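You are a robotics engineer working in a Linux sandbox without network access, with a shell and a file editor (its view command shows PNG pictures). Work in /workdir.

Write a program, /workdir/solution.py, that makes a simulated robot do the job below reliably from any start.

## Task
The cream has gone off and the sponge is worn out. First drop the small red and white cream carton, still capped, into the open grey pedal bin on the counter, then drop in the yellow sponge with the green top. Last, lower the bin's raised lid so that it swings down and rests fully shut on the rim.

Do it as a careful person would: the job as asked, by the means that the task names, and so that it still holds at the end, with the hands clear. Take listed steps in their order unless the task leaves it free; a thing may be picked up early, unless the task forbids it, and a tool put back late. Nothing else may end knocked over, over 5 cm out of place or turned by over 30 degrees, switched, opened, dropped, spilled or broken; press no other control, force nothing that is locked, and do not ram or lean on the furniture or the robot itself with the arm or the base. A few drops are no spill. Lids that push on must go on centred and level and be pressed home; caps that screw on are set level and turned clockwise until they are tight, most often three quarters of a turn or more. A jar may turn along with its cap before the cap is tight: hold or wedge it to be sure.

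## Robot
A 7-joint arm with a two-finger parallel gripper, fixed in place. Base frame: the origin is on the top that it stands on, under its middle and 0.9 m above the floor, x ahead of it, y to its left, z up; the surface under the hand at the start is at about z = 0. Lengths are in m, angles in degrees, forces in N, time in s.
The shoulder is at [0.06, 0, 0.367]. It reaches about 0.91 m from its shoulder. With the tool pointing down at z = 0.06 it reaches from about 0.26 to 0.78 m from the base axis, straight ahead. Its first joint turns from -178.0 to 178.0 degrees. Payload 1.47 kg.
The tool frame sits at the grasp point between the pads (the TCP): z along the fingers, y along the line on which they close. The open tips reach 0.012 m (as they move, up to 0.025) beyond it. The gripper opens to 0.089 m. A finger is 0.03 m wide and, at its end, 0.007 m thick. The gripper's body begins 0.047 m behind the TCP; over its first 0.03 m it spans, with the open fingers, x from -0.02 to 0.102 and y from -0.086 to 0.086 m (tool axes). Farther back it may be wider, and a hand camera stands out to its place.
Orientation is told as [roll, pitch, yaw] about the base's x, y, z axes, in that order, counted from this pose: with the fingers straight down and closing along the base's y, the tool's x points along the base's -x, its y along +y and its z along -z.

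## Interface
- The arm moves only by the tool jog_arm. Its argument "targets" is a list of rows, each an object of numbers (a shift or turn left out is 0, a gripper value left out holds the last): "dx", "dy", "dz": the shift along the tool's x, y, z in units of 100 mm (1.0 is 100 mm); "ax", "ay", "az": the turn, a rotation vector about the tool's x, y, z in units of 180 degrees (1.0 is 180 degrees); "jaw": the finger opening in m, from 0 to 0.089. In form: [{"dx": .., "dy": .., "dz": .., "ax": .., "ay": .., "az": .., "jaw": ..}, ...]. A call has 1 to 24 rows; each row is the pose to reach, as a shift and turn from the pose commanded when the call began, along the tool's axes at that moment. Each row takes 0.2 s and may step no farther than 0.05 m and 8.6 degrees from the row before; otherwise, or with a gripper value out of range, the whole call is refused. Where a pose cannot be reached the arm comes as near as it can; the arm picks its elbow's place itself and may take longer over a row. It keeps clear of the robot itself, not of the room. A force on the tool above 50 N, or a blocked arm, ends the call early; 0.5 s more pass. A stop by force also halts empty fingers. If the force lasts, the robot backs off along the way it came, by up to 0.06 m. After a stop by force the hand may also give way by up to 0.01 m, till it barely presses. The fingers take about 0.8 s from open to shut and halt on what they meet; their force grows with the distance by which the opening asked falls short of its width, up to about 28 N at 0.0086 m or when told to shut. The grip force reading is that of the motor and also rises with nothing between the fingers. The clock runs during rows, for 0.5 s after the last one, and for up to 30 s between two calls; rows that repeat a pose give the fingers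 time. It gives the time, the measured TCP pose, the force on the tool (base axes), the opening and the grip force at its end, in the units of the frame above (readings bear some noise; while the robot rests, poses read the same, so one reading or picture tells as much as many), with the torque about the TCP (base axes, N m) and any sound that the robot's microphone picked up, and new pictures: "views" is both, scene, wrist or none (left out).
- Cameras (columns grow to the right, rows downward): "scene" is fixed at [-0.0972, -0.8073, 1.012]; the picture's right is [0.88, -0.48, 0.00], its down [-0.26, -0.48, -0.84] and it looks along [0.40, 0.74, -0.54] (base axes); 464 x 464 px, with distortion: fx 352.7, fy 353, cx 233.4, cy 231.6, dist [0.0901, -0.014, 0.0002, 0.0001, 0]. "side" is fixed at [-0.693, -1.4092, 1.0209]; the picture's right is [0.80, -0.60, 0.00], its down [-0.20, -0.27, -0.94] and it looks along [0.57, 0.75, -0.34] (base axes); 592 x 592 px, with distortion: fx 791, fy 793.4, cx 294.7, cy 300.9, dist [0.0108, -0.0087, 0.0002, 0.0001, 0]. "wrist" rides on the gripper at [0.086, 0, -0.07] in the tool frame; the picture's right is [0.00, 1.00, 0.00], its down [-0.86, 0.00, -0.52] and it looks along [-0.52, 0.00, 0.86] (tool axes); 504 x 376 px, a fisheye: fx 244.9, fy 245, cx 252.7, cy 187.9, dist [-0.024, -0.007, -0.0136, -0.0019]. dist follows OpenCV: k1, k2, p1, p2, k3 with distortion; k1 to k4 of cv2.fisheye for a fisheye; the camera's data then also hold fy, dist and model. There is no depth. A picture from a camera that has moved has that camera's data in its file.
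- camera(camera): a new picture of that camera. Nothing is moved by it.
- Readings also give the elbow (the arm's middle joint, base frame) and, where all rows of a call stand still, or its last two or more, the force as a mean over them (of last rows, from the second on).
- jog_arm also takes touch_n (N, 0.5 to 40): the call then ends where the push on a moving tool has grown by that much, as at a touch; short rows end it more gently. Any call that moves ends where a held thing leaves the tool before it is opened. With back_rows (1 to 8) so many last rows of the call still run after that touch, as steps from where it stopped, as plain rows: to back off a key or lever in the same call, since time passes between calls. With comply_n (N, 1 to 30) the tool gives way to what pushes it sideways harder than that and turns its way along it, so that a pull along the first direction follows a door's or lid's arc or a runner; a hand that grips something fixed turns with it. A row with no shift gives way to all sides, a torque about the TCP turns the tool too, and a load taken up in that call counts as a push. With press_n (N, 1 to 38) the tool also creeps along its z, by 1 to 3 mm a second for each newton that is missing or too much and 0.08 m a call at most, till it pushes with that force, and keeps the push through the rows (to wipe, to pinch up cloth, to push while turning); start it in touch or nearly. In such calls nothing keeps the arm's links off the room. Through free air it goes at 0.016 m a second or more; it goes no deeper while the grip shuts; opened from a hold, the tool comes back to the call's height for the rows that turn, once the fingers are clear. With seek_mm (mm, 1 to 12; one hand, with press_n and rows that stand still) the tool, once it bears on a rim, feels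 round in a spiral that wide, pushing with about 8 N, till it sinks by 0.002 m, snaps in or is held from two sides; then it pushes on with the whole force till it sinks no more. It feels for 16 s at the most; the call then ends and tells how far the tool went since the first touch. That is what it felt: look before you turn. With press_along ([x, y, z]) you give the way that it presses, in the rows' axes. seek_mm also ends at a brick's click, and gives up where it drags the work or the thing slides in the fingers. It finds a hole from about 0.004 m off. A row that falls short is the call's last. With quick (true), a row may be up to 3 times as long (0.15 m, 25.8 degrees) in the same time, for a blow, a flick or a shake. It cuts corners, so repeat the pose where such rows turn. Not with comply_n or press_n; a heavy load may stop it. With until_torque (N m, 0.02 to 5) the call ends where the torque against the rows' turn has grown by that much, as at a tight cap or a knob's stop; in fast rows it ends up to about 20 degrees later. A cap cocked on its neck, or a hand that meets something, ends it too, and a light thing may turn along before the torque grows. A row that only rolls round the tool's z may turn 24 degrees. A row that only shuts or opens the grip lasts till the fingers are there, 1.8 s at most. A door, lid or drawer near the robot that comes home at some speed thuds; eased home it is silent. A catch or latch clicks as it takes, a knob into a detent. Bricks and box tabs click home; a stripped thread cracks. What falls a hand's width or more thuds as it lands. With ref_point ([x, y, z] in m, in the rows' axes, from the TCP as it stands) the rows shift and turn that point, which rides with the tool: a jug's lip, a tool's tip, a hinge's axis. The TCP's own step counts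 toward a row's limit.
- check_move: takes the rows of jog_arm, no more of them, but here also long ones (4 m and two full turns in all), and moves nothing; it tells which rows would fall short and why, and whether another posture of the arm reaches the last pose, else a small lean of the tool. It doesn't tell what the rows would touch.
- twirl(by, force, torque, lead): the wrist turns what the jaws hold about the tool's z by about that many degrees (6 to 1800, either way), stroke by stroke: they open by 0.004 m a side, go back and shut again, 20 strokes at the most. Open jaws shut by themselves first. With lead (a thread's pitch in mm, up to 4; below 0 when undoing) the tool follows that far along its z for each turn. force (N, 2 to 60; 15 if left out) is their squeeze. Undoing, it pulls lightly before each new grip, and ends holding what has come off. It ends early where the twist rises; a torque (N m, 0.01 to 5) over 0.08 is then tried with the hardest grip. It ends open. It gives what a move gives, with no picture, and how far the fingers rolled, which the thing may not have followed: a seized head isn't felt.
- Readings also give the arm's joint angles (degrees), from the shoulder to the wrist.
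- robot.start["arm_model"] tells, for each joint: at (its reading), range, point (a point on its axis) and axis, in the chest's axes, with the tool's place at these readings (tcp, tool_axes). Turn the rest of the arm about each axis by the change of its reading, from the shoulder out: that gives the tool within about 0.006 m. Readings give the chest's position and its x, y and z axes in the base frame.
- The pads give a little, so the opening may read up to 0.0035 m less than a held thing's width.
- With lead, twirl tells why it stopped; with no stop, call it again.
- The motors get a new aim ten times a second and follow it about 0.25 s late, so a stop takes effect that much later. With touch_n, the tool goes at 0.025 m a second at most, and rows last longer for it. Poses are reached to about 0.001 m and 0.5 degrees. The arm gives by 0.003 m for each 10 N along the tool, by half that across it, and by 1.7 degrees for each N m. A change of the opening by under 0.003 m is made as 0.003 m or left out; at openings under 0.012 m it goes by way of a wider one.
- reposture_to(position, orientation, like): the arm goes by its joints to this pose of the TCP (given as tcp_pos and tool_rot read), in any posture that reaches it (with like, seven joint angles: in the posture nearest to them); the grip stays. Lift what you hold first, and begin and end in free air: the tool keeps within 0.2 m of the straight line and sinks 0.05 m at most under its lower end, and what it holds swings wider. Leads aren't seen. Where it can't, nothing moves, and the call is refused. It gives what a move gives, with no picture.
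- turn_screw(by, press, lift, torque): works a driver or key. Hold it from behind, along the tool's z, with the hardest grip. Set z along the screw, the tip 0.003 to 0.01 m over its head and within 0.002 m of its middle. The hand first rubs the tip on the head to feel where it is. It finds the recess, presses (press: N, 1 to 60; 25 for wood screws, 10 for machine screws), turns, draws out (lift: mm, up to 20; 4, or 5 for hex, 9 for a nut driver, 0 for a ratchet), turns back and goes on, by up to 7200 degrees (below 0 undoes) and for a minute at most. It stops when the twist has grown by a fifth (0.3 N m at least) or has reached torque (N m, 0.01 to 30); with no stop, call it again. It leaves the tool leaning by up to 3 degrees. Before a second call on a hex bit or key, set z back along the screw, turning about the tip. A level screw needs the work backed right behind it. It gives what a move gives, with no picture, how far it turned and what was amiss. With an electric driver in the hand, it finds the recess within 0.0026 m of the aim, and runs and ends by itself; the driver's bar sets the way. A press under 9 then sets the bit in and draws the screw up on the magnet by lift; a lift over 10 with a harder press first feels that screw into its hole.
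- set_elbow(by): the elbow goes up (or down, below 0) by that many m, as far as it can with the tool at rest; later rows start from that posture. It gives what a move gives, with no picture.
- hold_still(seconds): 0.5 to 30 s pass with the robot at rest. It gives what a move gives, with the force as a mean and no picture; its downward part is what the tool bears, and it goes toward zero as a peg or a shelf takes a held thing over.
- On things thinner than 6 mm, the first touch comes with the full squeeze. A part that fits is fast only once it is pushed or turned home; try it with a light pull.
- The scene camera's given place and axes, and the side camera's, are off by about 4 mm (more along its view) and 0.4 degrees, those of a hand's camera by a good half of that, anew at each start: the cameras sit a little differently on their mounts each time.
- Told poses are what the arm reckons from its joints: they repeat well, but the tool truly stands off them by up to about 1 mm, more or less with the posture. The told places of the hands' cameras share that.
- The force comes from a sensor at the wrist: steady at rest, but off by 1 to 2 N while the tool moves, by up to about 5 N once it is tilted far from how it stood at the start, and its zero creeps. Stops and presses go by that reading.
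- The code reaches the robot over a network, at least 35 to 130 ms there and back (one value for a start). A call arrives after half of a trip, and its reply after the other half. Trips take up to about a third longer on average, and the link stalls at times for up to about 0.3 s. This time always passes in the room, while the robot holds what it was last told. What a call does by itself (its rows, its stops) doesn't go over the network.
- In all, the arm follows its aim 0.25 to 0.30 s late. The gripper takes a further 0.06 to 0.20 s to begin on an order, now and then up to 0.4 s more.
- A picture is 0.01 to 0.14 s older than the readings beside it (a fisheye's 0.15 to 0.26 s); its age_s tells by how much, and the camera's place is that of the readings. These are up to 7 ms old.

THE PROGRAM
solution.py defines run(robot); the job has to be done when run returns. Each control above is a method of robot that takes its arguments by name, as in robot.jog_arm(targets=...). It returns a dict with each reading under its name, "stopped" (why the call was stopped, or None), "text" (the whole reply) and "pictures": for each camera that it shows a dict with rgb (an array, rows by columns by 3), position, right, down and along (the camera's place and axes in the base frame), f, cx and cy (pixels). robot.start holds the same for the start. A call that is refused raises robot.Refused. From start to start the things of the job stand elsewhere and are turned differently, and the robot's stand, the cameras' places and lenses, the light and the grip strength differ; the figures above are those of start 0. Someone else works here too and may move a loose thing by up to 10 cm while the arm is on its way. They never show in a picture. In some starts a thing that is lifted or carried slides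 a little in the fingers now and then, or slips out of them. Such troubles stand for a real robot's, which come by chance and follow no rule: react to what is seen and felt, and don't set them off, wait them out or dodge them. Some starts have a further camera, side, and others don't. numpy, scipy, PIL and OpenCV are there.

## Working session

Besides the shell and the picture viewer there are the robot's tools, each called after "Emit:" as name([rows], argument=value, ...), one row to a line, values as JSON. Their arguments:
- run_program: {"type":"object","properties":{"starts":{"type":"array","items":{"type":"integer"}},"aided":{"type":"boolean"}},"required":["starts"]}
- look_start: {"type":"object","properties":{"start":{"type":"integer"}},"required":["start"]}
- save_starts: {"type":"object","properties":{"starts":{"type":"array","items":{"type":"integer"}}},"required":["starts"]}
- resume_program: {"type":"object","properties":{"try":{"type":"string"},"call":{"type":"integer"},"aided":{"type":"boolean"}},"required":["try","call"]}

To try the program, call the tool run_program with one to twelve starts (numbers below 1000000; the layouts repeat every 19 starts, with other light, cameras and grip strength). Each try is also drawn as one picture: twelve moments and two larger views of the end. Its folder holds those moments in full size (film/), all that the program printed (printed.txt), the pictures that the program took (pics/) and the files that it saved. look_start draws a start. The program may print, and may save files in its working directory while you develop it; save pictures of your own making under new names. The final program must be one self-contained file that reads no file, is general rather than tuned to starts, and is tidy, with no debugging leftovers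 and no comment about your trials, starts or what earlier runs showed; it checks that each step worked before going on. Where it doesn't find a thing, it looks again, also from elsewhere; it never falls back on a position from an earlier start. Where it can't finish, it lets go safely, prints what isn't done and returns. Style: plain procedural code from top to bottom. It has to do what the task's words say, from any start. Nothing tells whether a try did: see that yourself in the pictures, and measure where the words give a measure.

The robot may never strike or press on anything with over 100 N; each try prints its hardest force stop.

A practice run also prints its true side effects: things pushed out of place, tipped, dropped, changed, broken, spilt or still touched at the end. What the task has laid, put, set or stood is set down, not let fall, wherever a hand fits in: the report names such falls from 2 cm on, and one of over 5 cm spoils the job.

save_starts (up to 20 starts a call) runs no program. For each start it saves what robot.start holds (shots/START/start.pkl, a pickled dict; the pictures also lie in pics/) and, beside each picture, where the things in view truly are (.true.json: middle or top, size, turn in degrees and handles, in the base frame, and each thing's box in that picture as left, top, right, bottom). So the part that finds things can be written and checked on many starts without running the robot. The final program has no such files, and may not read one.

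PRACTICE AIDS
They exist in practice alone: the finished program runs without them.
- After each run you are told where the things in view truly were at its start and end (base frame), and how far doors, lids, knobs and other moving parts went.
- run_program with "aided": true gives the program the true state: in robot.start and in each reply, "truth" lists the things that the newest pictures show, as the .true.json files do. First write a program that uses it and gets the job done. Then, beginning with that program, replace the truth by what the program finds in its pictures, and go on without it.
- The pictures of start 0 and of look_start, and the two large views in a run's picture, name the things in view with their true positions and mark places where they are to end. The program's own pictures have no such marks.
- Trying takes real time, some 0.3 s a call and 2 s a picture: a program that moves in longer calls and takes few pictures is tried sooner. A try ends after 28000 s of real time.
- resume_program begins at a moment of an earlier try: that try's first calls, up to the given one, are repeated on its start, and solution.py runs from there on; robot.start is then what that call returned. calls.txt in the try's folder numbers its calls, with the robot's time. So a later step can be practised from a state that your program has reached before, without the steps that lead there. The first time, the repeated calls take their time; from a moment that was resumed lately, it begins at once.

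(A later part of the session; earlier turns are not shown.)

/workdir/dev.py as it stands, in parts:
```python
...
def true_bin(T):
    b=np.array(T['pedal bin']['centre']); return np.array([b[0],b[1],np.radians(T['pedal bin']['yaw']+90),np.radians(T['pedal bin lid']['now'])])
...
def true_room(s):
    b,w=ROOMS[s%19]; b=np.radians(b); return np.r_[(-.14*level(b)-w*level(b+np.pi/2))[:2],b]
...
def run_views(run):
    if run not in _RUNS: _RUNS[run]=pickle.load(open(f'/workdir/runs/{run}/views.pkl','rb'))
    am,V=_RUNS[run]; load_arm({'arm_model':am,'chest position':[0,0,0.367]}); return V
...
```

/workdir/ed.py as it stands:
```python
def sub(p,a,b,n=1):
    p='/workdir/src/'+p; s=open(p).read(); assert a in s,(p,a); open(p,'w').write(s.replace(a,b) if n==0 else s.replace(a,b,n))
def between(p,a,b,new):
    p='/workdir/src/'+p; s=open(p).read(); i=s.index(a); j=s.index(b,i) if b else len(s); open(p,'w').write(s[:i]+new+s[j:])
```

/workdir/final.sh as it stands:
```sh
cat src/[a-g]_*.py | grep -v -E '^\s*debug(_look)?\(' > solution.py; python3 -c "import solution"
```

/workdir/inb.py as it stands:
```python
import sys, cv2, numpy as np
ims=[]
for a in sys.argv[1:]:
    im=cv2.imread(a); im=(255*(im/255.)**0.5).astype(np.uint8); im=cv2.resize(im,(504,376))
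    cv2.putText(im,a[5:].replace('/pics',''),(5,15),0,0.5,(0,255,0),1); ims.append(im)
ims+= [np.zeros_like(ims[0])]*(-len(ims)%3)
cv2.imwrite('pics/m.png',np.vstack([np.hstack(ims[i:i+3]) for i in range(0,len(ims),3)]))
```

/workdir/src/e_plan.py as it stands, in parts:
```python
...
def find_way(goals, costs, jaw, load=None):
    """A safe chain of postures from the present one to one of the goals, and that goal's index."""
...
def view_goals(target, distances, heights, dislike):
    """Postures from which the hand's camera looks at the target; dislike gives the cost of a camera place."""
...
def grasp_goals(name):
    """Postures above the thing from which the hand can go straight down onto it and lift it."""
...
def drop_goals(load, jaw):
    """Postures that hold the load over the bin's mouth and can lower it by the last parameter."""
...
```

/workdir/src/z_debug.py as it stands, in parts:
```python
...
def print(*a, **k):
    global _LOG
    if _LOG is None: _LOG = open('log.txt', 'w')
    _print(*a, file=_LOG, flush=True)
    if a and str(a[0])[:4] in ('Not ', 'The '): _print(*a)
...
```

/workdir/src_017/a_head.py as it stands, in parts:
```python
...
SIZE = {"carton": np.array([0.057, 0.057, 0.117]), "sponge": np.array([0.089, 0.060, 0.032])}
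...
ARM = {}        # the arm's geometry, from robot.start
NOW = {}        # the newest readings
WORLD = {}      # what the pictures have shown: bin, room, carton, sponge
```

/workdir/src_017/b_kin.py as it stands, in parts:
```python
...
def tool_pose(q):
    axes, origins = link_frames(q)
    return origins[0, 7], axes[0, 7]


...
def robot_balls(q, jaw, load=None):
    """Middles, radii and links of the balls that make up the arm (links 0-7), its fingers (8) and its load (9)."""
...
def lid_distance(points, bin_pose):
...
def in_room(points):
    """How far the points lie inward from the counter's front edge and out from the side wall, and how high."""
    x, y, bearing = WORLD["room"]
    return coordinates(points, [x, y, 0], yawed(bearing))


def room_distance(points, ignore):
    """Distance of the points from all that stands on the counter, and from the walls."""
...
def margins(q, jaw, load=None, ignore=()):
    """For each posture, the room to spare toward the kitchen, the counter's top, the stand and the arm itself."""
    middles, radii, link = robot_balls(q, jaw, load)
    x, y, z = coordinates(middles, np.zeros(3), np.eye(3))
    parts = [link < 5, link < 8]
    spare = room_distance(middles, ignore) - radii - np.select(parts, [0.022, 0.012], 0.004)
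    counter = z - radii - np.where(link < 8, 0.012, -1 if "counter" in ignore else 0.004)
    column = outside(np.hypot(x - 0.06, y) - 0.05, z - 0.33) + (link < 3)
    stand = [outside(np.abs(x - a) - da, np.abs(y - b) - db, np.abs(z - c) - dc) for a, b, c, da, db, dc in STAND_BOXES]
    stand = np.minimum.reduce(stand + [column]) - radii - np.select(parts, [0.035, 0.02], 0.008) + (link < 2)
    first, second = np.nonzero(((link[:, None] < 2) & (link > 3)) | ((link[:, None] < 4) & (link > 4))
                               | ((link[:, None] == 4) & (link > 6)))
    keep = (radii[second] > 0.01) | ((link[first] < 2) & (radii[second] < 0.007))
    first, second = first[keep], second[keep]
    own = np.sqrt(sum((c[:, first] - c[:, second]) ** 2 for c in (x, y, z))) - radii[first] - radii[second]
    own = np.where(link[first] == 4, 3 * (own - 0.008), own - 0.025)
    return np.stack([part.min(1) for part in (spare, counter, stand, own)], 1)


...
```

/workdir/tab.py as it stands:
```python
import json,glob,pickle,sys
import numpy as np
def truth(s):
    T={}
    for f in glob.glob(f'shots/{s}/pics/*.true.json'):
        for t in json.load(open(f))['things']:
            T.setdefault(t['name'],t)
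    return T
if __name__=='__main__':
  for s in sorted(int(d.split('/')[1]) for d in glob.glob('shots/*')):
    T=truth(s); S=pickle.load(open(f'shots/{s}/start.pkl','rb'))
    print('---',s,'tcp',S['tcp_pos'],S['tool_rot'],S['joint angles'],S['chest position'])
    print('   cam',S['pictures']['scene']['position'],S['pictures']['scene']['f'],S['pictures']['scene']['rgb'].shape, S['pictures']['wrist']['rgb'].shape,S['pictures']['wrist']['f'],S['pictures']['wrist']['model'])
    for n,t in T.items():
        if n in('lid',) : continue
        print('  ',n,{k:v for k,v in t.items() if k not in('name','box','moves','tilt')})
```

Emit:
run_program(starts=[104,107,111,101], aided=true)

```text
start 104: the program ran to its end; ended at 205 s after 84 calls; force stops 0; side effects: none; picture: runs/021_start104/film.png
truly, at the start (base frame, m): heavy cream carton middle [0.223, 0.252, 0.067], turned -158.0 degrees; pedal bin middle [0.382, -0.013, 0.173], turned 43.0 degrees; sponge middle [0.216, -0.128, 0.016]; pedal bin lid middle [0.382, -0.013, 0.363], turned to -0.0 degrees (shut 0.0, open 94.0)
truly, at the end (base frame, m): heavy cream carton middle [0.382, 0.045, 0.09], turned -176.0 degrees; pedal bin middle [0.378, -0.014, 0.173], turned 41.0 degrees; sponge middle [0.385, -0.053, 0.064]; pedal bin lid middle [0.379, -0.015, 0.363], turned to -0.0 degrees (shut 0.0, open 94.0)
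truly, parts that move: pedal bin lid turns from 0 (shut) to 94 (open) degrees: -0 at the start, -0 to 94 on the way, -0 at the end; pedal turns from 0 (shut) to 6 (open) degrees: -0 at the start, -0 to -0 on the way, -0 at the end; kitchen scale tare button slides from 0 (shut) to 2 (open) mm: -0 at the start, -0 to -0 on the way, -0 at the end; dial turns from 0 (shut) to 355 (open) degrees: 0 at the start, 0 to 0 on the way, 0 at the end
The carton and the sponge are in the bin and its lid is shut.

start 107: the program ran to its end; ended at 197 s after 63 calls; force stops 0; side effects: none; picture: runs/021_start107/film.png
truly, at the start (base frame, m): heavy cream carton middle [0.345, -0.323, 0.067], turned 90.0 degrees; pedal bin middle [0.224, -0.717, 0.173], turned 61.0 degrees; sponge middle [0.031, -0.406, 0.016]; pedal bin lid middle [0.095, -0.645, 0.474], turned to 94.0 degrees (shut 0.0, open 94.0)
truly, at the end (base frame, m): heavy cream carton middle [0.219, -0.731, 0.091], turned 79.0 degrees; pedal bin middle [0.224, -0.717, 0.173], turned 61.0 degrees; sponge middle [0.167, -0.691, 0.042]; pedal bin lid middle [0.225, -0.718, 0.363], turned to -0.0 degrees (shut 0.0, open 94.0); lid middle [0.612, -0.405, 0.357], turned -82.0 degrees; lid middle [0.6, -0.346, 0.357], turned -82.0 degrees; dial middle [0.626, -0.474, 0.31], turned to 0.0 degrees (shut 0.0, open 355.0); nutmeg jar middle [0.612, -0.405, 0.312], turned -82.0 degrees
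truly, parts that move: pedal bin lid turns from 0 (shut) to 94 (open) degrees: 94 at the start, -0 to 94 on the way, -0 at the end; dial turns from 0 (shut) to 355 (open) degrees: 0 at the start, 0 to 0 on the way, 0 at the end; pedal turns from 0 (shut) to 6 (open) degrees: -0 at the start, -0 to -0 on the way, -0 at the end; dish cupboard drawer slides from 0 (shut) to 465 (open) mm: -0 at the start, -0 to -0 on the way, -0 at the end
The carton and the sponge are in the bin and its lid is shut.

start 111: the program ran to its end; ended at 148 s after 65 calls; force stops 0; side effects: none; picture: runs/021_start111/film.png
truly, at the start (base frame, m): heavy cream carton middle [0.173, -0.344, 0.067], turned -176.0 degrees; pedal bin middle [0.194, -0.641, 0.173], turned -175.0 degrees; sponge middle [-0.014, -0.534, 0.016]; pedal bin lid middle [0.207, -0.788, 0.474], turned to 94.0 degrees (shut 0.0, open 94.0); lid middle [0.6, -0.296, 0.357], turned -82.0 degrees
truly, at the end (base frame, m): heavy cream carton middle [0.198, -0.702, 0.09], turned -89.0 degrees; pedal bin middle [0.195, -0.643, 0.173], turned -176.0 degrees; sponge middle [0.154, -0.585, 0.07]; pedal bin lid middle [0.195, -0.642, 0.363], turned to -0.0 degrees (shut 0.0, open 94.0); lid middle [0.612, -0.355, 0.357], turned -82.0 degrees; lid middle [0.6, -0.296, 0.357], turned -82.0 degrees; nutmeg jar middle [0.612, -0.355, 0.312], turned -82.0 degrees; dial middle [0.626, -0.424, 0.31], turned to 0.0 degrees (shut 0.0, open 355.0); cinnamon jar middle [0.6, -0.296, 0.312], turned -82.0 degrees; kitchen timer middle [0.626, -0.424, 0.279], turned -80.0 degrees; black spice shelf middle [0.611, -0.337, 0.23], turned -78.0 degrees
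truly, parts that move: pedal bin lid turns from 0 (shut) to 94 (open) degrees: 94 at the start, -0 to 94 on the way, -0 at the end; pedal turns from 0 (shut) to 6 (open) degrees: -0 at the start, -0 to -0 on the way, -0 at the end; dish cupboard drawer slides from 0 (shut) to 465 (open) mm: -0 at the start, -0 to -0 on the way, -0 at the end; slow cooker dial turns from 0 (shut) to 180 (open) degrees: 0 at the start, 0 to 0 on the way, 0 at the end; dial turns from 0 (shut) to 355 (open) degrees: 0 at the start, 0 to 0 on the way, 0 at the end; kitchen scale tare button slides from 0 (shut) to 2 (open) mm: -0 at the start, -0 to -0 on the way, -0 at the end
The carton and the sponge are in the bin and its lid is shut.

start 101: the program ran to its end; ended at 132 s after 55 calls; force stops 0; side effects: none; picture: runs/021_start101/film.png
truly, at the start (base frame, m): heavy cream carton middle [0.247, -0.213, 0.067], turned -148.0 degrees; pedal bin middle [0.25, -0.5, 0.173], turned 90.0 degrees; sponge middle [0.067, -0.586, 0.016]; pedal bin lid middle [0.102, -0.5, 0.474], turned to 94.0 degrees (shut 0.0, open 94.0); lid middle [0.6, -0.196, 0.357], turned -82.0 degrees; cinnamon jar middle [0.6, -0.196, 0.312], turned -82.0 degrees
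truly, at the end (base frame, m): pedal bin middle [0.25, -0.5, 0.173], turned 90.0 degrees; pedal bin lid middle [0.251, -0.5, 0.363], turned to -0.0 degrees (shut 0.0, open 94.0); lid middle [0.612, -0.255, 0.357], turned -82.0 degrees; lid middle [0.6, -0.196, 0.357], turned -82.0 degrees; dial middle [0.626, -0.324, 0.31], turned to 0.0 degrees (shut 0.0, open 355.0); nutmeg jar middle [0.612, -0.255, 0.312], turned -82.0 degrees
truly, parts that move: pedal bin lid turns from 0 (shut) to 94 (open) degrees: 94 at the start, -0 to 94 on the way, -0 at the end; dial turns from 0 (shut) to 355 (open) degrees: 0 at the start, 0 to 0 on the way, 0 at the end; pedal turns from 0 (shut) to 6 (open) degrees: -0 at the start, -0 to -0 on the way, -0 at the end; slow cooker dial turns from 0 (shut) to 180 (open) degrees: 0 at the start, 0 to 0 on the way, 0 at the end; kitchen scale tare button slides from 0 (shut) to 2 (open) mm: -0 at the start, -0 to -0 on the way, -0 at the end
The carton and the sponge are in the bin and its lid is shut.
```

View /workdir/pics/m.png

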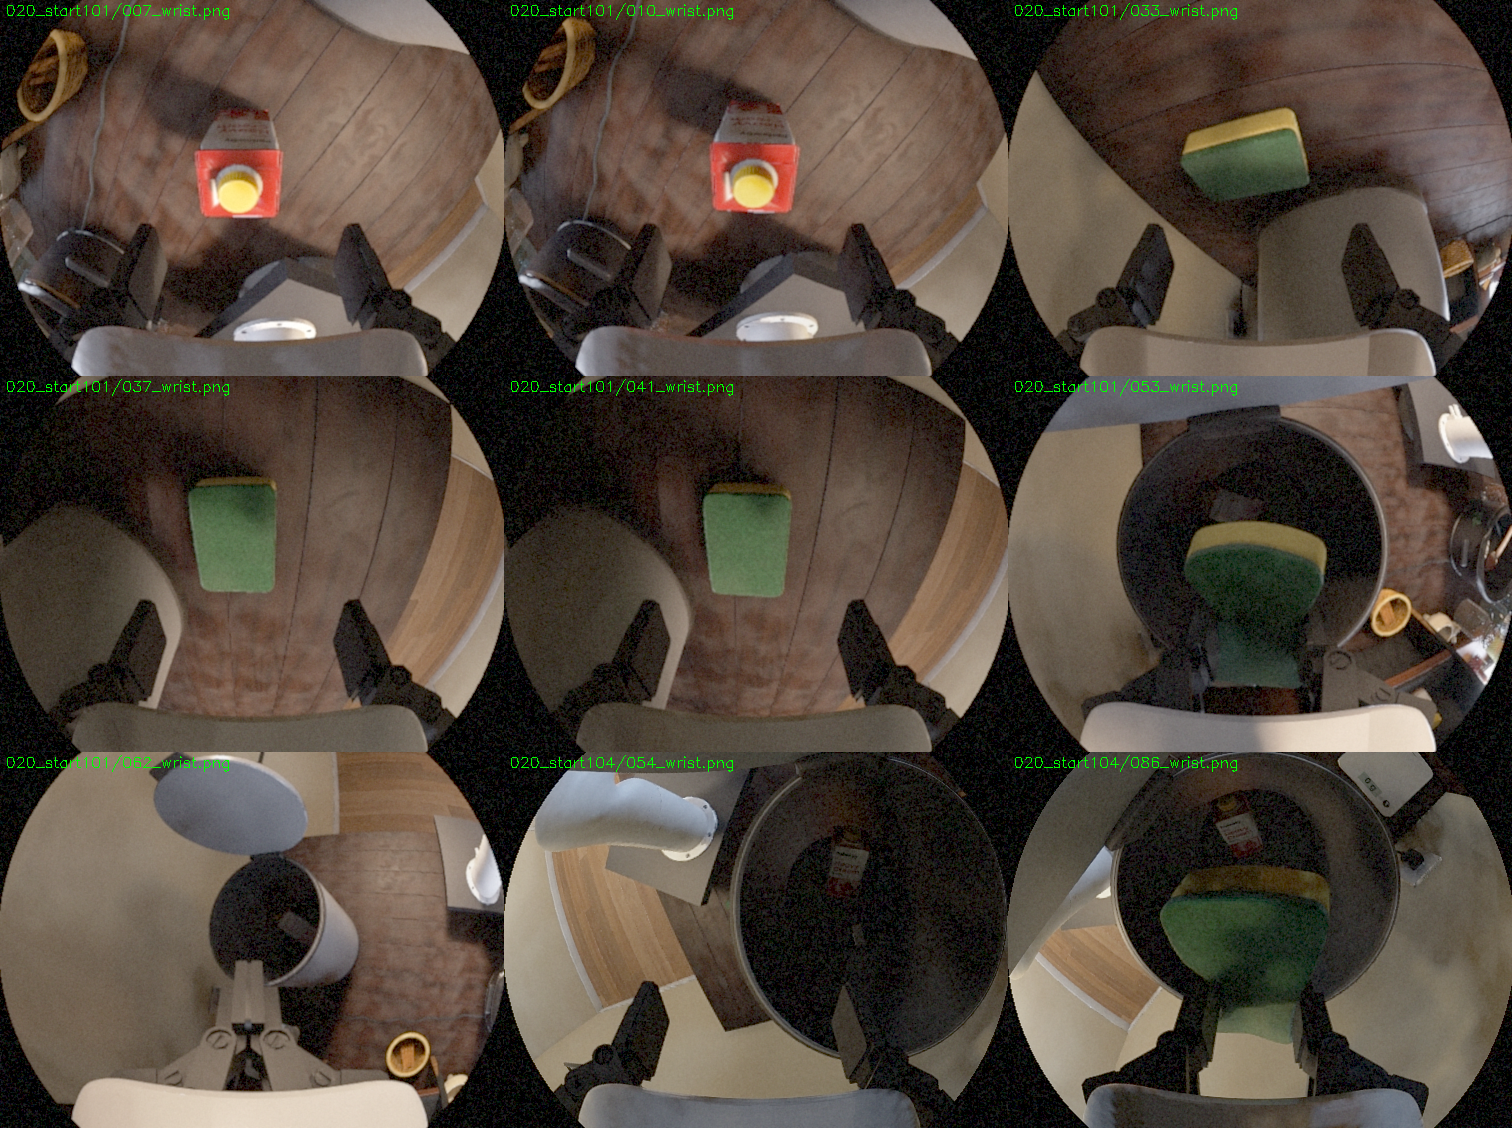

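```bash
cd /workdir; sh final.sh; echo 104; sed -n '/heard/,$p' runs/021_start104/log.txt | sed -n 1,42p | cut -c1-175; echo 107; cut -c1-150 runs/021_start107/log.txt | grep -v -E 'cam |# (room|carton)' | sed -n 1,50p
```

```text
104
39 jog t104/211 [ 0.384 -0.03   0.33 ] F [0 0 0] gap 0.0889/0 rows 3 drift 0 cl 0.029  heard: thud
40 jog t106/213 [ 0.385 -0.029  0.491] F [0 0 0] gap 0.0889/0 rows 6 drift 0 cl 0.051 
41 cam wrist pic 11 94.0
42 jog t108/218 [ 0.385 -0.029  0.492] F [0 0 0] gap 0.0000/23 rows 3 drift 0 cl 0.051 
43 jog t110/221 [ 0.385 -0.029  0.492] F [0 0 0] gap 0.0889/0 rows 3 drift 0 cl 0.051 
44 rep t116/229 [ 0.274 -0.196  0.364] F [0 0 0] gap 0.0889/0 dev 3 cl 0.033 
45 rep t117/232 [ 0.217 -0.186  0.177] F [0 0 0] gap 0.0889/0 dev 7 cl 0.030 
46 rep t118/233 [ 0.215 -0.158  0.131] F [0 0 0] gap 0.0889/0 dev 6 cl 0.011 
47 cam wrist pic 12 94.0
   # sponge ['4.57 0.97 [ 0.212 -0.119  0.016] yaw 141 up [0. 0. 1.]', '3.26 0.68 [ 0.216 -0.12   0.016] yaw -0 up [0. 0. 1.]'] 0.35 err [-4.  9.  0.] yaw 
48 rep t126/246 [ 0.264 -0.166  0.465] F [0 0 0] gap 0.0889/0 dev 4 cl 0.052 
49 cam wrist pic 13 94.0
   # sponge ['1.89 1.00 [ 0.219 -0.133  0.016] yaw 141 up [0. 0. 1.]', '1.11 0.59 [ 0.213 -0.116  0.016] yaw 46 up [0. 0. 1.]'] 0.35 err [ 3. -5.  0.] yaw 
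50 rep t130/257 [ 0.232 -0.251  0.292] F [0 0 0] gap 0.0889/0 dev 8 cl 0.050 
51 rep t132/259 [ 0.221 -0.152  0.13 ] F [0 0 0] gap 0.0889/0 dev 2 cl -0.004 
52 cam wrist pic 14 94.0
   # sponge ['4.62 0.96 [ 0.211 -0.123  0.016] yaw 139 up [0. 0. 1.]', '4.62 0.96 [ 0.212 -0.123  0.016] yaw 138 up [0. 0. 1.]'] 0.35 err [-5.  5.  0.] yaw 
53 rep t137/268 [ 0.208 -0.154  0.128] F [0 0 0] gap 0.0889/0 dev 10 cl 0.013 
54 rep t138/270 [ 0.211 -0.148  0.131] F [0 0 0] gap 0.0889/0 dev 7 cl 0.004 
55 cam wrist pic 15 94.0
   # sponge ['4.79 0.97 [ 0.213 -0.12   0.016] yaw 142 up [0. 0. 1.]', '4.66 0.92 [ 0.217 -0.125  0.016] yaw 139 up [0. 0. 1.]'] 0.35 err [-3.  8.  0.] yaw 
56 jog t140/275 [ 0.211 -0.139  0.102] F [0 0 0] gap 0.0889/0 rows 2 drift 1 cl -0.001 
57 jog t144/280 [ 0.206 -0.126  0.033] F [0 0 0] gap 0.0889/0 rows 4 drift 19 cl -0.005 
58 jog t146/285 [ 0.206 -0.126  0.034] F [0 0 7] gap 0.0398/10 rows 3 drift 0 cl -0.001 
59 jog t147/295 [ 0.206 -0.125  0.102] F [0 0 0] gap 0.0386/8 rows 5 drift 27 DRIFT [  90.  -19. -152.  169.  -46.   10.   21.] -> [ 10. -22. -69. 173. -33.  32.  13.] cl 0.01
60 rep t150/309 [ 0.252 -0.221  0.185] F [0 0 0] gap 0.0386/7 dev 7 cl 0.053 
61 rep t152/317 [ 0.282 -0.264  0.441] F [0 0 0] gap 0.0386/7 dev 3 cl 0.056 
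62 rep t155/325 [ 0.385 -0.02   0.446] F [0 0 0] gap 0.0386/8 dev 1 cl 0.037 
63 cam wrist pic 16 94.0
64 cam scene pic 16 94.0
   # bin [ 0.375 -0.02   2.289  1.641] [0.57 0.31] err [-3. -6.] 0.1
65 jog t162/360 [ 0.385 -0.019  0.325] F [0 0 0] gap 0.0386/7 rows 7 drift 1 cl 0.028 
66 jog t164/366 [ 0.386 -0.019  0.325] F [0 0 0] gap 0.0885/0 rows 3 drift 0 cl 0.028  heard: thud
67 jog t166/368 [ 0.384 -0.02   0.446] F [0 0 0] gap 0.0885/0 rows 5 drift 1 cl 0.037 
68 cam wrist pic 18 94.0
69 jog t168/372 [ 0.385 -0.02   0.445] F [0 0 0] gap 0.0000/21 rows 3 drift 0 cl 0.037 
70 cam scene pic 19 94.0
71 rep t171/377 [ 0.29  -0.202  0.614] F [0 0 0] gap 0.0000/21 dev 3 cl 0.057 
72 cam wrist pic 20 94.0
   # bin [ 0.375 -0.01   2.305  1.641] [0.63 0.72] err [-3.  4.] 1.1
   # costs [np.float64(-0.04441193375848054), np.float64(2.4598844557149304)]  
73 jog t184/402 [ 0.29  -0.202  0.614] F [0 0 0] gap 0.0000/21 rows 3 drift 0 cl 0.057 
107
   # bin [ 0.219 -0.722  2.598  1.641] 0.61 err [-5. -5.] -2.2
   # sponge ['3.58 0.93 [ 0.028 -0.411  0.016] yaw 83 up [0. 0. 1.]', '3.58 0.93 [ 0.028 -0.411  0.016] yaw 84 up [0. 0. 1.]'] 0.2 err [-3. -5.  0.] y
   # bin [ 0.219 -0.722  2.596  1.641] [0.65 0.81] err [-5. -5.] -2.3
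   # sponge ['4.54 0.93 [ 0.028 -0.411  0.016] yaw 84 up [0. 0. 1.]', '4.53 0.93 [ 0.027 -0.41   0.016] yaw 88 up [0. 0. 1.]'] 0.2 err [-3. -5.  0.] y
2 rep t39/88 [ 0.338 -0.039  0.596] F [0 0 0] gap 0.0888/0 dev 4 cl -0.013 
3 rep t41/91 [ 0.498 -0.214  0.544] F [ 0 -2  0] gap 0.0888/0 dev 4 cl 0.021 
4 rep t43/93 [ 0.461 -0.336  0.418] F [ 0 -1  0] gap 0.0888/0 dev 4 cl 0.023 
5 rep t44/95 [ 0.344 -0.328  0.194] F [0 0 0] gap 0.0888/0 dev 2 cl 0.040 
7 jog t46/101 [ 0.348 -0.322  0.163] F [0 0 0] gap 0.0888/0 rows 2 drift 1 cl 0.033 
8 jog t50/105 [ 0.348 -0.323  0.095] F [0 0 0] gap 0.0888/0 rows 4 drift 3 cl 0.021 
9 jog t52/108 [ 0.348 -0.323  0.095] F [-1  1  3] gap 0.0543/28 rows 3 drift 0 cl 0.021 
10 jog t54/112 [ 0.348 -0.322  0.163] F [ 0  0 -2] gap 0.0543/27 rows 5 drift 2 cl 0.033 
11 rep t59/127 [ 0.347 -0.528  0.452] F [ 0  0 -2] gap 0.0543/28 dev 7 cl 0.038 
12 rep t60/130 [ 0.326 -0.585  0.526] F [ 0  0 -2] gap 0.0543/27 dev 8 cl 0.027 
13 rep t62/133 [ 0.227 -0.686  0.478] F [-1  0 -2] gap 0.0543/27 dev 8 cl 0.006 
   # bin [ 0.223 -0.722  2.629  1.641] [0.59 0.37] err [-1. -5.] -0.4
16 jog t69/152 [ 0.227 -0.686  0.352] F [-1  0 -2] gap 0.0543/27 rows 7 drift 1 cl 0.006 
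17 jog t71/157 [ 0.227 -0.686  0.352] F [-1  0  0] gap 0.0888/0 rows 3 drift 0 cl 0.006  heard: thud
18 jog t72/159 [ 0.227 -0.686  0.478] F [-1  0  0] gap 0.0888/0 rows 5 drift 1 cl 0.006 
20 jog t75/164 [ 0.227 -0.686  0.478] F [-1  0  0] gap 0.0000/21 rows 3 drift 0 cl 0.006 
21 jog t77/167 [ 0.227 -0.686  0.477] F [-1  0  0] gap 0.0888/0 rows 3 drift 0 cl 0.006 
22 rep t90/193 [ 0.364 -0.618  0.517] F [0 0 0] gap 0.0888/0 dev 2 cl 0.024 
23 rep t92/196 [ 0.09  -0.404  0.618] F [ 0  1 -1] gap 0.0888/0 dev 19 cl 0.056 
   # sponge ['1.46 1.00 [ 0.033 -0.415  0.016] yaw 85 up [0. 0. 1.]', '1.46 1.00 [ 0.031 -0.416  0.016] yaw 88 up [0. 0. 1.]'] 0.35 err [ 2. -9.  0.] 
25 rep t96/205 [-0.038 -0.483  0.383] F [ 0  1 -1] gap 0.0888/0 dev 3 cl 0.055 
26 rep t98/208 [ 0.036 -0.412  0.128] F [ 0  0 -1] gap 0.0888/0 dev 4 cl 0.057 
   # sponge ['5.05 0.98 [ 0.033 -0.407  0.016] yaw 84 up [0. 0. 1.]', '5.05 0.98 [ 0.033 -0.406  0.016] yaw 85 up [0. 0. 1.]'] 0.35 err [ 2. -1.  0.] 
28 jog t100/214 [ 0.037 -0.404  0.098] F [ 0  0 -1] gap 0.0888/0 rows 2 drift 1 cl 0.062 
29 jog t104/221 [ 0.036 -0.403  0.028] F [ 0  0 -1] gap 0.0888/0 rows 4 drift 3 cl 0.060 
30 jog t105/230 [ 0.036 -0.404  0.032] F [-1  0  5] gap 0.0396/11 rows 3 drift 0 cl 0.062 
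31 jog t107/238 [ 0.038 -0.4    0.096] F [ 0  0 -1] gap 0.0393/9 rows 5 drift 2 cl 0.062 
   # bin [ 0.213 -0.727  2.585  1.641] [0.62 0.51] err [-11. -10.] -2.9
   # bin [ 0.216 -0.726  2.591  1.641] [0.62 0.52] err [-8. -9.] -2.5
   # bin [ 0.216 -0.725  2.586  1.641] [0.62 0.52] err [-8. -8.] -2.8
38 rep t146/404 [ 0.283 -0.452  0.234] F [-1  0 -1] gap 0.0393/9 dev 4 cl 0.062 
39 rep t148/409 [ 0.343 -0.578  0.442] F [-1  0  0] gap 0.0393/9 dev 2 cl 0.062 
40 rep t150/416 [ 0.243 -0.686  0.438] F [-1  0  0] gap 0.0393/9 dev 5 cl 0.053 
   # bin [ 0.226 -0.725  2.596  1.641] [0.6  0.37] err [ 2. -8.] -2.3
43 jog t155/435 [ 0.241 -0.686  0.387] F [-1  0  0] gap 0.0393/9 rows 3 drift 2 cl 0.024 
44 jog t157/440 [ 0.241 -0.686  0.387] F [-1  0  0] gap 0.0884/0 rows 3 drift 0 cl 0.024  heard: thud
45 jog t158/441 [ 0.242 -0.686  0.438] F [-1  1  0] gap 0.0884/0 rows 2 drift 2 cl 0.041 
47 jog t160/445 [ 0.243 -0.686  0.438] F [-1  0  0] gap 0.0000/23 rows 3 drift 0 cl 0.053 
49 rep t163/451 [ 0.366 -0.531  0.587] F [-1  0  0] gap 0.0000/22 dev 3 cl 0.062 
   # bin [ 0.23  -0.719  2.607  1.641] [0.64 0.77] err [ 6. -2.] -1.6
   # costs [np.float64(0.31267158457663907), np.float64(99.0)]  
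51 jog t174/475 [ 0.366 -0.531  0.586] F [-1  0  0] gap 0.0000/23 rows 3 drift 0 cl 0.062 
52 rep t176/478 [ 0.146 -0.535  0.666] F [ 0  0 -1] gap 0.0000/22 dev 2 cl 0.061 
53 rep t178/480 [ 0.012 -0.58   0.649] F [-1 -1  0] gap 0.0000/23 dev 5 cl 0.044 
   # bin [ 0.219 -0.721  2.609  1.641] [0.6  0.22] err [-5. -4.] -1.5
56 jog t182/491 [ 0.049 -0.611  0.599] F [-1 -1  0] gap 0.0000/22 rows 4 drift 1 cl 0.027 
```

```bash
cd /workdir; echo 111;  sed -n '/costs/,$p' runs/021_start111/log.txt | cut -c1-170
```

```text
111
   # costs [np.float64(6.362221649009147), np.float64(2.1568160161004366)]  
40 jog t109/301 [ 0.312 -0.516  0.641] F [ 0  0 -1] gap 0.0887/0 rows 3 drift 0 cl 0.056 
41 reposture_to REFUSED it found no way there; nothing moved [-72.  23.  -9.  62.  -5.  39.   9.]
42 reposture_to REFUSED it found no way there; nothing moved [-87.  22.  13.  65. -20.  36.  17.]
43 reposture_to REFUSED it found no way there; nothing moved [-63.  27. -24.  56.   8.  44.   4.]
44 rep t113/306 [ 0.205 -0.729  0.65 ] F [ 0  0 -1] gap 0.0887/0 dev 35 SWIVEL [-102.   24.   35.   66.  -35.   37. -155.] -> [ -85.   21.   10.   67.  -18.   34. -163.] 
45 cam scene pic 14 94.0
46 rep t116/311 [ 0.237 -0.457  0.635] F [0 1 0] gap 0.0887/0 dev 13 cl 0.059 
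47 rep t117/313 [ 0.21  -0.457  0.638] F [ 0  0 -1] gap 0.0887/0 dev 5 cl 0.063 
48 cam wrist pic 15 94.0
   # bin [ 0.192 -0.64   4.792  1.641] [0.71 0.75] err [-2.  1.] -0.4
   # costs [np.float64(6.248102218278108), np.float64(2.1460923454243455)]  
49 jog t125/328 [ 0.211 -0.457  0.638] F [ 0  0 -1] gap 0.0887/0 rows 3 drift 0 cl 0.063 
50 reposture_to REFUSED it found no way there; nothing moved [-101.   25.   34.   63.  -34.   39. -157.]
51 rep t127/332 [ 0.2   -0.729  0.646] F [ 0  1 -1] gap 0.0887/0 dev 1 cl 0.044 
52 cam wrist pic 16 94.0
   # bin [ 0.197 -0.649  4.776  1.641] 0.36 err [ 3. -8.] -1.4
53 jog t129/336 [ 0.203 -0.755  0.638] F [0 0 0] gap 0.0887/0 rows 2 drift 1 cl 0.025 
54 jog t131/339 [ 0.206 -0.791  0.62 ] F [ 0  0 -1] gap 0.0887/0 rows 3 drift 1 cl -0.003 
55 cam wrist pic 17 94.0
56 jog t133/345 [ 0.206 -0.792  0.62 ] F [2 0 0] gap 0.0728/27 rows 3 drift 0 cl -0.010 
57 jog t139/355 [ 0.187 -0.552  0.507] F [-3 10  4] gap 0.0719/27 rows 24 drift 0 cl 0.062 
58 jog t140/360 [ 0.192 -0.542  0.476] F [ 0  0 -1] gap 0.0499/0 rows 12 drift 5 cl 0.050 stopped in row 3: the held thing left the tool; the commanded pose is  heard: th
59 cam wrist pic 18 -0.0
60 jog t142/363 [ 0.192 -0.542  0.476] F [ 0  0 -1] gap 0.0887/0 rows 3 drift 0 cl 0.050 
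61 jog t144/365 [ 0.188 -0.482  0.482] F [ 0  0 -1] gap 0.0887/0 rows 4 drift 1 cl 0.011 
62 cam scene pic 19 -0.0
63 rep t146/370 [ 0.26  -0.49   0.576] F [-1  1 -1] gap 0.0887/0 dev 2 cl 0.045 
64 rep t148/372 [ 0.338 -0.427  0.555] F [0 1 0] gap 0.0887/0 dev 5 cl 0.056 
65 cam wrist pic 20 -0.0
   # bin [ 0.198 -0.644  4.791  0.   ] [0.77 0.78] err [ 3. -1.] 0.5
The carton and the sponge are in the bin and its lid is shut.
```

```bash
cd /workdir; sed -n 1,12p runs/021_start107/log.txt | cut -c1-150; grep -h '# room' runs/017_start69/log.txt runs/0*_start12/log.txt runs/0*_start31/log.txt runs/0*_start50/log.txt 2>/dev/null; grep -n -E 'REFUSED|cam ' runs/021_start107/log.txt | sed -n 7,16p | cut -c1-120; cat dev.py | head -40; ls shots | tr '\n' ' '; python3 inb.py runs/021_start107/pics/000_*.png
```

```text
   # bin [ 0.219 -0.722  2.598  1.641] 0.61 err [-5. -5.] -2.2
   # room [-0.155 -0.909  0.   ]  
   # carton ['3.73 0.86 [ 0.344 -0.329  0.059] yaw -1 up [0. 0. 1.]', '3.73 0.86 [ 0.343 -0.329  0.059] yaw -1 up [0. 0. 1.]'] 0.2 err [-1. -6. -8.] y
   # sponge ['3.58 0.93 [ 0.028 -0.411  0.016] yaw 83 up [0. 0. 1.]', '3.58 0.93 [ 0.028 -0.411  0.016] yaw 84 up [0. 0. 1.]'] 0.2 err [-3. -5.  0.] y
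1 cam wrist pic 3 94.0
   # bin [ 0.219 -0.722  2.596  1.641] [0.65 0.81] err [-5. -5.] -2.3
   # room [-0.155 -0.905 -0.001]  
   # carton ['5.23 0.88 [ 0.344 -0.329  0.059] yaw -2 up [0. 0. 1.]', '4.94 0.82 [ 0.343 -0.33   0.059] yaw 78 up [0. 0. 1.]'] 0.2 err [-1. -6. -8.] y
   # sponge ['4.54 0.93 [ 0.028 -0.411  0.016] yaw 84 up [0. 0. 1.]', '4.53 0.93 [ 0.027 -0.41   0.016] yaw 88 up [0. 0. 1.]'] 0.2 err [-3. -5.  0.] y
2 rep t39/88 [ 0.338 -0.039  0.596] F [0 0 0] gap 0.0888/0 dev 4 cl -0.013 
3 rep t41/91 [ 0.498 -0.214  0.544] F [ 0 -2  0] gap 0.0888/0 dev 4 cl 0.021 
4 rep t43/93 [ 0.461 -0.336  0.418] F [ 0 -1  0] gap 0.0888/0 dev 4 cl 0.023 
   # room [-0.142 -0.911  0.011]  
   # room [-0.14  -0.908  0.009]  
   # room [-0.145 -0.909 -0.001]  
   # room [-0.145 -0.905 -0.003]  
38:27 cam wrist pic 9 94.0
44:32 cam wrist pic 10 94.0
45:33 cam scene pic 10 94.0
47:34 cam wrist pic 12 94.0
48:35 cam scene pic 12 94.0
50:36 cam wrist pic 14 94.0
51:37 cam scene pic 14 94.0
56:41 cam wrist pic 16 94.0
57:42 cam scene pic 16 94.0
62:46 cam wrist pic 18 94.0
import glob,time,pickle,sys
exec(''.join(open(f).read() for f in sorted(glob.glob('/workdir/src/[a-y]_*.py'))))
from kin import load
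from tab import truth
np.set_printoptions(precision=3,suppress=True,linewidth=200)
cv2.setNumThreads(1)
def true_bin(T):
    b=np.array(T['pedal bin']['centre']); return np.array([b[0],b[1],np.radians(T['pedal bin']['yaw']+90),np.radians(T['pedal bin lid']['now'])])
def start_views(s,names=('scene','side','wrist')):
    S=load(s); load_arm(S); q=np.radians(S['joint angles'])
    return [make_view(p,q,OPEN) for n,p in S['pictures'].items() if n in names]
def wrap(a): return (a+np.pi)%(2*np.pi)-np.pi
STARTS=sorted((int(d.split('/')[-1]) for d in glob.glob('/workdir/shots/*')),key=lambda s:(s%19,s))
ROOMS={0:(45,.7),1:(0,.8),2:(90,.7),3:(0,.8),4:(90,.8),5:(135,.85),6:(0,.75),7:(135,.8),8:(45,.75),9:(45,.5),10:(0,.8),11:(135,.85),12:(0,.9),13:(0,.8),14:(0,.75),15:(0,.85),16:(0,.85),17:(135,.75),18:(0,.8)}
def true_room(s):
    b,w=ROOMS[s%19]; b=np.radians(b); return np.r_[(-.14*level(b)-w*level(b+np.pi/2))[:2],b]
def true_thing(t):
    if 'corners' in t:
        c=np.array(t['corners'])[:,:2]; e=[c[1]-c[0],c[2]-c[1]]; e=max(e,key=np.linalg.norm); return np.r_[t['centre'][:2],np.arctan2(e[1],e[0])]
    return np.r_[t['centre'][:2],np.radians(t['yaw'])]
def true_world(s):
    T=truth(s); WORLD.clear(); WORLD.update(room=true_room(s),bin=true_bin(T),lid='seen')
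    for n,k in (('carton','heavy cream carton'),('sponge','sponge')):
        if k in T: m,a=resting(n,true_thing(T[k])[None],0); WORLD[n]=(m[0],a[0])
def thing_err(n,r,tr):
    per=np.pi/2 if n=='carton' else np.pi
    a=np.arctan2(r[3][1,0],r[3][0,0])-np.arctan2(tr[1][1,0],tr[1][0,0]); a=(a+per/2)%per-per/2
    return '%s %4.0f sc %.2f sh %.2f'%(((r[2]-tr[0])*1000).round(),np.degrees(a),r[0],r[1])

from PIL import Image, ImageDraw
from crop import mont
_RUNS={}
def run_views(run):
    if run not in _RUNS: _RUNS[run]=pickle.load(open(f'/workdir/runs/{run}/views.pkl','rb'))
    am,V=_RUNS[run]; load_arm({'arm_model':am,'chest position':[0,0,0.367]}); return V
def rv(run,i):
    p,q,jaw,ld,T,W=run_views(run)[i]; v=make_view(p,q,jaw,ld)
    WORLD.clear(); WORLD.update(W); WORLD.setdefault('lid','seen'); v['T']=T; v['q']=q; return v
def show(v,label='',g=0.6,pts=None,size=(504,376)):
    im=Image.fromarray((255*(v['rgb']/255.)**g).astype('uint8')); d=ImageDraw.Draw(im)
0 1 10 11 12 13 14 15 16 17 18 19 2 20 200 201 202 203 204 205 206 207 208 209 21 210 211 212 213 214 215 216 217 218 219 22 220 221 222 223 224 225 226 227 228 229 23 230 231 232 233 234 235 236 237 238 239 24 240 241 242 243 244 245 246 247 248 249 25 250 251 252 253 254 255 256 26 27 28 29 3 30 31 32 33 34 35 36 37 4 42 47 5 6 7 8 9 
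```

View /workdir/pics/m.png

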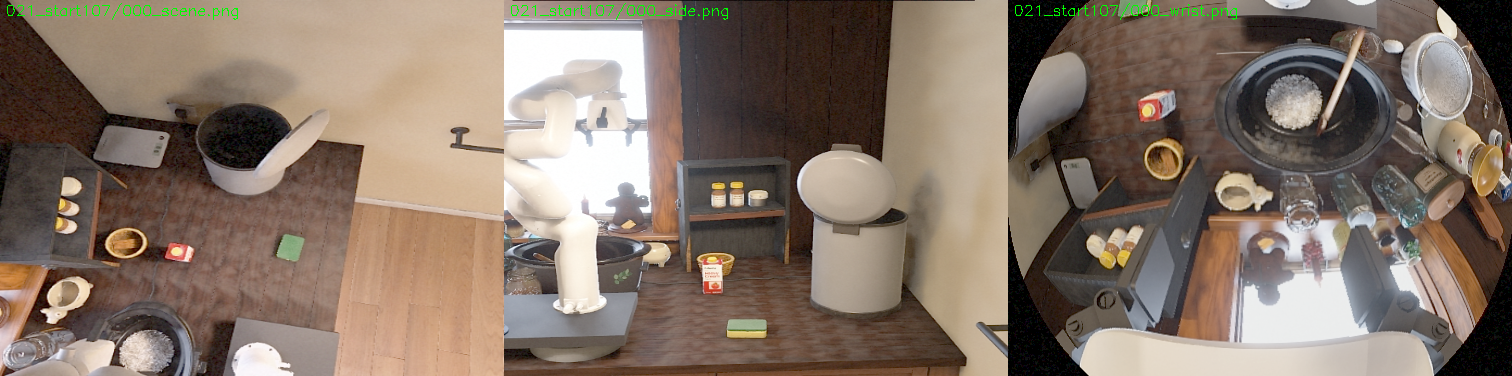

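```bash
cd /workdir; export OMP_NUM_THREADS=1; cat > t11.py <<'EOF'
exec(open('/workdir/dev.py').read())
run='021_start107'
V=run_views(run)
print(ARM['points'].round(3), np.degrees(ARM['limits']).round().T)
for i,(p,q,jaw,ld,T,W) in enumerate(V):
    if 'room' in W and p.get('model')=='fisheye':
        WORLD.clear(); WORLD.update(W)
        print(i, np.degrees(q).round(), margins(q,jaw,ld)[0], W['lid'], [k for k in W if k in SIZE])
V=run_views('017_start69'); print(ARM['points'].round(3), np.degrees(ARM['limits']).round().T)
EOF
timeout 300 python3 t11.py
```

```text
[[ 0.06   0.     0.367]
 [ 0.06   0.     0.367]
 [ 0.06  -0.     0.66 ]
 [ 0.113 -0.     0.66 ]
 [ 0.035 -0.     1.002]
 [ 0.035 -0.     1.002]
 [-0.041  0.     1.099]
 [-0.041  0.     1.249]] [[-171.  -47. -171.   33. -171.  -75. -171.]
 [ 171.  114.  171.  177.  171.  150.  171.]]
3 [-34. -32.  11. 100.   6. 111. 158.] [-0.004  0.3   -0.021  0.111] seen ['carton', 'sponge']
4 [ 15.  11. -64. 135.  14.  40.  33.] [0.04  0.178 0.137 0.109] seen ['carton', 'sponge']
5 [-19.  43. -77.  84.  39.  44.   5.] [0.006 0.3   0.226 0.111] seen ['sponge']
7 [-19.  43. -78.  84.  39.  44.   5.] [0.006 0.3   0.226 0.111] seen ['sponge']
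8 [  29.   24. -123.   84.   -3.   99.   61.] [0.056 0.3   0.095 0.121] seen ['sponge']
9 [  30.  -22. -126.  138.  -32.   34.   24.] [0.057 0.112 0.11  0.106] seen ['sponge']
10 [  35.  -25. -133.  140.  -38.   30.   30.] [0.062 0.032 0.121 0.104] seen []
12 [  35.  -25. -133.  140.  -38.   30.   30.] [0.062 0.032 0.121 0.104] seen []
14 [  35.  -25. -133.  140.  -38.   30.   30.] [0.062 0.032 0.121 0.104] seen []
16 [  72.  -33. -124.   84.  -76.   61.   59.] [0.054 0.3   0.195 0.117] seen []
18 [  72.  -34. -122.   84.  -77.   61.   59.] [0.041 0.3   0.196 0.117] seen []
20 [  72.  -19. -102.   84.  -70.   80.   12.] [0.062 0.3   0.157 0.121] seen []
21 [ 18. -32. -95.  64.  -0.  79.  61.] [0.044 0.3   0.097 0.121] seen []
24 [ 24. -18. -66.  93. -51.  65. -19.] [0.05  0.3   0.1   0.118] swung []
[[ 0.06   0.     0.367]
 [ 0.06   0.     0.367]
 [ 0.06   0.     0.66 ]
 [ 0.113  0.     0.66 ]
 [ 0.035 -0.     1.002]
 [ 0.035 -0.     1.002]
 [-0.041 -0.     1.099]
 [-0.041 -0.     1.249]] [[-171.  -47. -171.   33. -171.  -75. -171.]
 [ 171.  114.  171.  177.  171.  150.  171.]]
```

```bash
cd /workdir; export OMP_NUM_THREADS=1; cat > t11.py <<'EOF'
exec(open('/workdir/dev.py').read())
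V=run_views('021_start107')
def setup(i):
    p,q,jaw,ld,T,W=V[i]; WORLD.clear(); WORLD.update(W); pos,rot=tool_pose(q); NOW.update(q=q,pos=pos,rot=rot,gap=jaw,load=ld,jaw=jaw)
    ARM['eye']=np.array([.086,0,-.07])
for i,f in ((10,lambda:drop_goals(NOW['load'],NOW['gap'])),(7,lambda:grasp_goals('sponge')),(3,lambda:view_goals(np.array([*WORLD['bin'][:2],.37]),(0.33,0.6),(30,75),lambda e:0*e[:,0]))):
    setup(i)
    if i==7: NOW['load']=None
    for k in range(4):
        t=time.time(); g,c,p=f(); t1=time.time()-t
        way,idx=find_way(g,c,NOW['gap'],NOW['load']) if len(g) else (None,None)
        print(i,len(g),c[:3].round(1),'t %.1f %.1f'%(t1,time.time()-t-t1),None if way is None else len(way), np.degrees(g[0]).round() if len(g) else '',flush=True)
EOF
timeout 500 python3 t11.py
```

```text
10 14 [0.5 0.8 0.8] t 1.4 1.6 5 [-84.  46.  41.  49. -65.  84.  57.]
10 14 [0.9 0.7 1.1] t 1.3 1.4 4 [-72.  38.   9.  55. -38.  74.  43.]
10 14 [0.5 0.8 0.9] t 1.5 0.9 4 [-84.  43.  36.  54. -62.  76.  99.]
10 14 [0.4 0.7 0.7] t 1.4 1.5 5 [-87.  48.  49.  49. -74.  85.  81.]
7 14 [0.5 0.3 0.5] t 2.1 6.5 None [-96.  13.   2. 138.  -1.  31.   1.]
7 14 [0.6 0.5 0.4] t 1.6 5.9 None [-93.  14.  -2. 137.   1.  32.   1.]
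7 14 [0.6 0.8 0.8] t 1.3 5.7 None [-104.   10.    9.  145.   -5.   24.    6.]
7 14 [0.5 0.9 0.7] t 1.3 6.0 None [-99.   9.   4. 147.  -3.  19.   5.]
3 14 [0.8 0.8 0.8] t 0.7 6.3 None [-111.  -20.   38.   96.  -16.   65.  112.]
3 14 [0.7 0.8 0.8] t 0.6 6.6 3 [-112.  -23.   37.   99.   -6.   69.  153.]
3 14 [0.7 0.7 0.8] t 0.8 8.6 None [-111.  -21.   36.   95.   -8.   71.  145.]
3 14 [0.7 0.8 0.8] t 0.9 8.8 None [-112.  -25.   37.   98.   -7.   71.  148.]
```

```bash
cd /workdir; export OMP_NUM_THREADS=1; python3 - <<'EOF'
from ed import *
sub('b_kin.py','''    spare = room_distance(middles, ignore) - radii - np.select(parts, [0.022, 0.012], 0.004)
''','''    spare = room_distance(middles, ignore) - radii - np.select(parts, [0.022, 0.012], 0.004) + (link < 1)
''')
EOF
timeout 300 python3 t11.py | cut -c1-60
cat > t12.py <<'EOF'
exec(open('/workdir/dev.py').read())
def rep(run,i,qs,jaw=None):
    V=run_views(run); p,q,j,ld,T,W=V[i]; WORLD.clear(); WORLD.update(W); WORLD['bin']=true_bin(T); WORLD['room']=true_room(int(run.split('start')[1]))
    print(run,'from',np.degrees(q).round(), 'load', ld is not None)
    for tag,t in qs:
        t=np.radians(t); m,r,l=robot_balls(t,j,ld); pos,rot=tool_pose(t)
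        d=room_distance(m,[])[0]-r; lid=lid_distance(m,WORLD['bin'])[0]-r; wall=in_room(m)[1][0]-r
        path=q+np.linspace(0,1,21)[:,None]*(t-q); mg=margins(path,j,ld)
        print(tag,pos,'x',rot[:,0].round(1),'z',rot[:,2].round(1),'room %.3f(l%d) lid %.3f(l%d) wall %.3f'%(d.min(),l[d.argmin()],lid.min(),l[lid.argmin()],wall.min()),'path',mg.min(0))
rep('021_start111',13,[('R',[-72,23,-9,62,-5,39,9]),('R',[-87,22,13,65,-20,36,17]),('R',[-63,27,-24,56,8,44,4]),('ok',[-102,24,35,66,-35,37,-155]),('ok got',[-85,21,10,67,-18,34,-163])])
V=run_views('021_start111'); 
rep('021_start111',15,[('R',[-101,25,34,63,-34,39,-157]),('ok',np.degrees(V[16][1]))])
rep('017_start69',4,[('R',[6,17,-72,101,-9,37,-17]),('R',[17,9,-83,102,-2,50,-17]),('R',[26,2,-84,103,-29,49,-32]),('R',[18,8,-86,99,-7,56,-18])])
rep('011_start25',4,[('R',[-136,36,83,35,-19,76,-89])])
rep('017_start75',9,[('R',[-53,34,-52,58,27,82,20])])
EOF
timeout 200 python3 t12.py
```

```text
10 14 [0.2 0.4 0.3] t 1.0 0.3 3 [-48.  46. -40.  51.  -3.  6
10 14 [0.2 0.3 0.3] t 0.9 1.2 5 [-47.  50. -48.  47.   8.  6
10 14 [0.3 0.3 0.5] t 0.9 0.5 4 [-43.  48. -52.  53.   9.  6
10 14 [0.3 0.3 0.4] t 1.1 0.9 3 [-41.  43. -47.  62.  -1.  5
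7 14 [0.5 0.4 0.7] t 1.6 0.7 5 [-37.  21. -54. 139.  33.  33
7 14 [0.4 0.5 0.5] t 1.3 0.3 4 [-37.  24. -55. 136.  33.  38
7 14 [0.3 0.3 0.6] t 1.4 0.3 4 [-36.  24. -56. 137.  35.  36
7 14 [0.6 0.6 0.5] t 1.4 0.6 4 [-31.  28. -62. 136.  42.  39
3 14 [0.4 0.4 0.4] t 0.5 0.1 2 [-18. -17.   5. 117. -71. 102
3 14 [0.4 0.4 0.4] t 0.7 0.1 2 [-15. -19. -11.  88. -55. 104
3 14 [0.4 0.4 0.5] t 0.6 0.1 2 [-19. -19.  -6. 100. -63.  98
3 14 [0.4 0.5 0.5] t 0.5 0.1 2 [-16. -17. -12.  89. -56. 103
021_start111 from [-69.  17.  20.  52. -26.  94. -49.] load False
R [ 0.194 -0.731  0.652] x [ 0.1 -0.5  0.8] z [ 0.1 -0.8 -0.5] room 0.039(l8) lid 0.039(l8) wall 0.093 path [0.035 0.3   0.175 0.109]
R [ 0.202 -0.73   0.652] x [ 0.1 -0.5  0.9] z [ 0.1 -0.9 -0.5] room 0.039(l8) lid 0.039(l8) wall 0.094 path [0.035 0.3   0.175 0.107]
R [ 0.2   -0.733  0.655] x [ 0.  -0.6  0.8] z [ 0.1 -0.8 -0.6] room 0.038(l8) lid 0.038(l8) wall 0.091 path [0.034 0.3   0.175 0.111]
ok [ 0.206 -0.729  0.65 ] x [-0.   0.5 -0.9] z [ 0.1 -0.9 -0.5] room 0.039(l8) lid 0.039(l8) wall 0.096 path [0.035 0.3   0.175 0.108]
ok got [ 0.204 -0.729  0.65 ] x [-0.   0.5 -0.9] z [ 0.1 -0.9 -0.5] room 0.039(l8) lid 0.039(l8) wall 0.095 path [0.035 0.3   0.175 0.106]
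021_start111 from [ -76.   -2.    8.   71.   -7.   94. -153.] load False
R [ 0.198 -0.732  0.657] x [-0.   0.5 -0.9] z [ 0.1 -0.9 -0.5] room 0.051(l8) lid 0.051(l8) wall 0.099 path [0.047 0.3   0.107 0.109]
ok [ 0.199 -0.729  0.646] x [-0.   0.4 -0.9] z [ 0.1 -0.9 -0.4] room 0.049(l8) lid 0.049(l8) wall 0.102 path [0.045 0.3   0.107 0.103]
017_start69 from [  59.  -23. -106.  131.  -32.   49.  -22.] load False
R [ 0.344 -0.572  0.479] x [ 0.8 -0.5  0.4] z [-0.  -0.7 -0.7] room 0.066(l0) lid 0.126(l8) wall 0.285 path [0.048 0.177 0.11  0.108]
R [ 0.311 -0.533  0.471] x [ 0.7 -0.6  0.4] z [ 0.  -0.5 -0.9] room 0.076(l8) lid 0.076(l8) wall 0.323 path [0.048 0.177 0.11  0.113]
R [ 0.321 -0.534  0.493] x [ 1.  -0.2  0.1] z [-0.1 -0.6 -0.8] room 0.089(l0) lid 0.123(l7) wall 0.318 path [0.048 0.177 0.11  0.113]
R [ 0.274 -0.536  0.489] x [ 0.7 -0.6  0.3] z [-0.1 -0.5 -0.9] room 0.054(l8) lid 0.054(l8) wall 0.320 path [0.047 0.177 0.11  0.113]
011_start25 from [-114.   23.   65.   86.  -33.   90.  -44.] load True
R [ 0.023 -0.621  0.785] x [0.9 0.3 0.4] z [ 0.5 -0.7 -0.5] room 0.075(l9) lid 0.164(l9) wall 0.075 path [0.02  0.3   0.155 0.121]
017_start75 from [-59.  30. -37.  59.  12.  79. 139.] load True
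R [ 0.133 -0.65   0.496] x [-0.4 -0.9  0.3] z [-0.  -0.3 -1. ] room 0.069(l8) lid 0.069(l8) wall 0.072 path [0.049 0.3   0.227 0.121]
```

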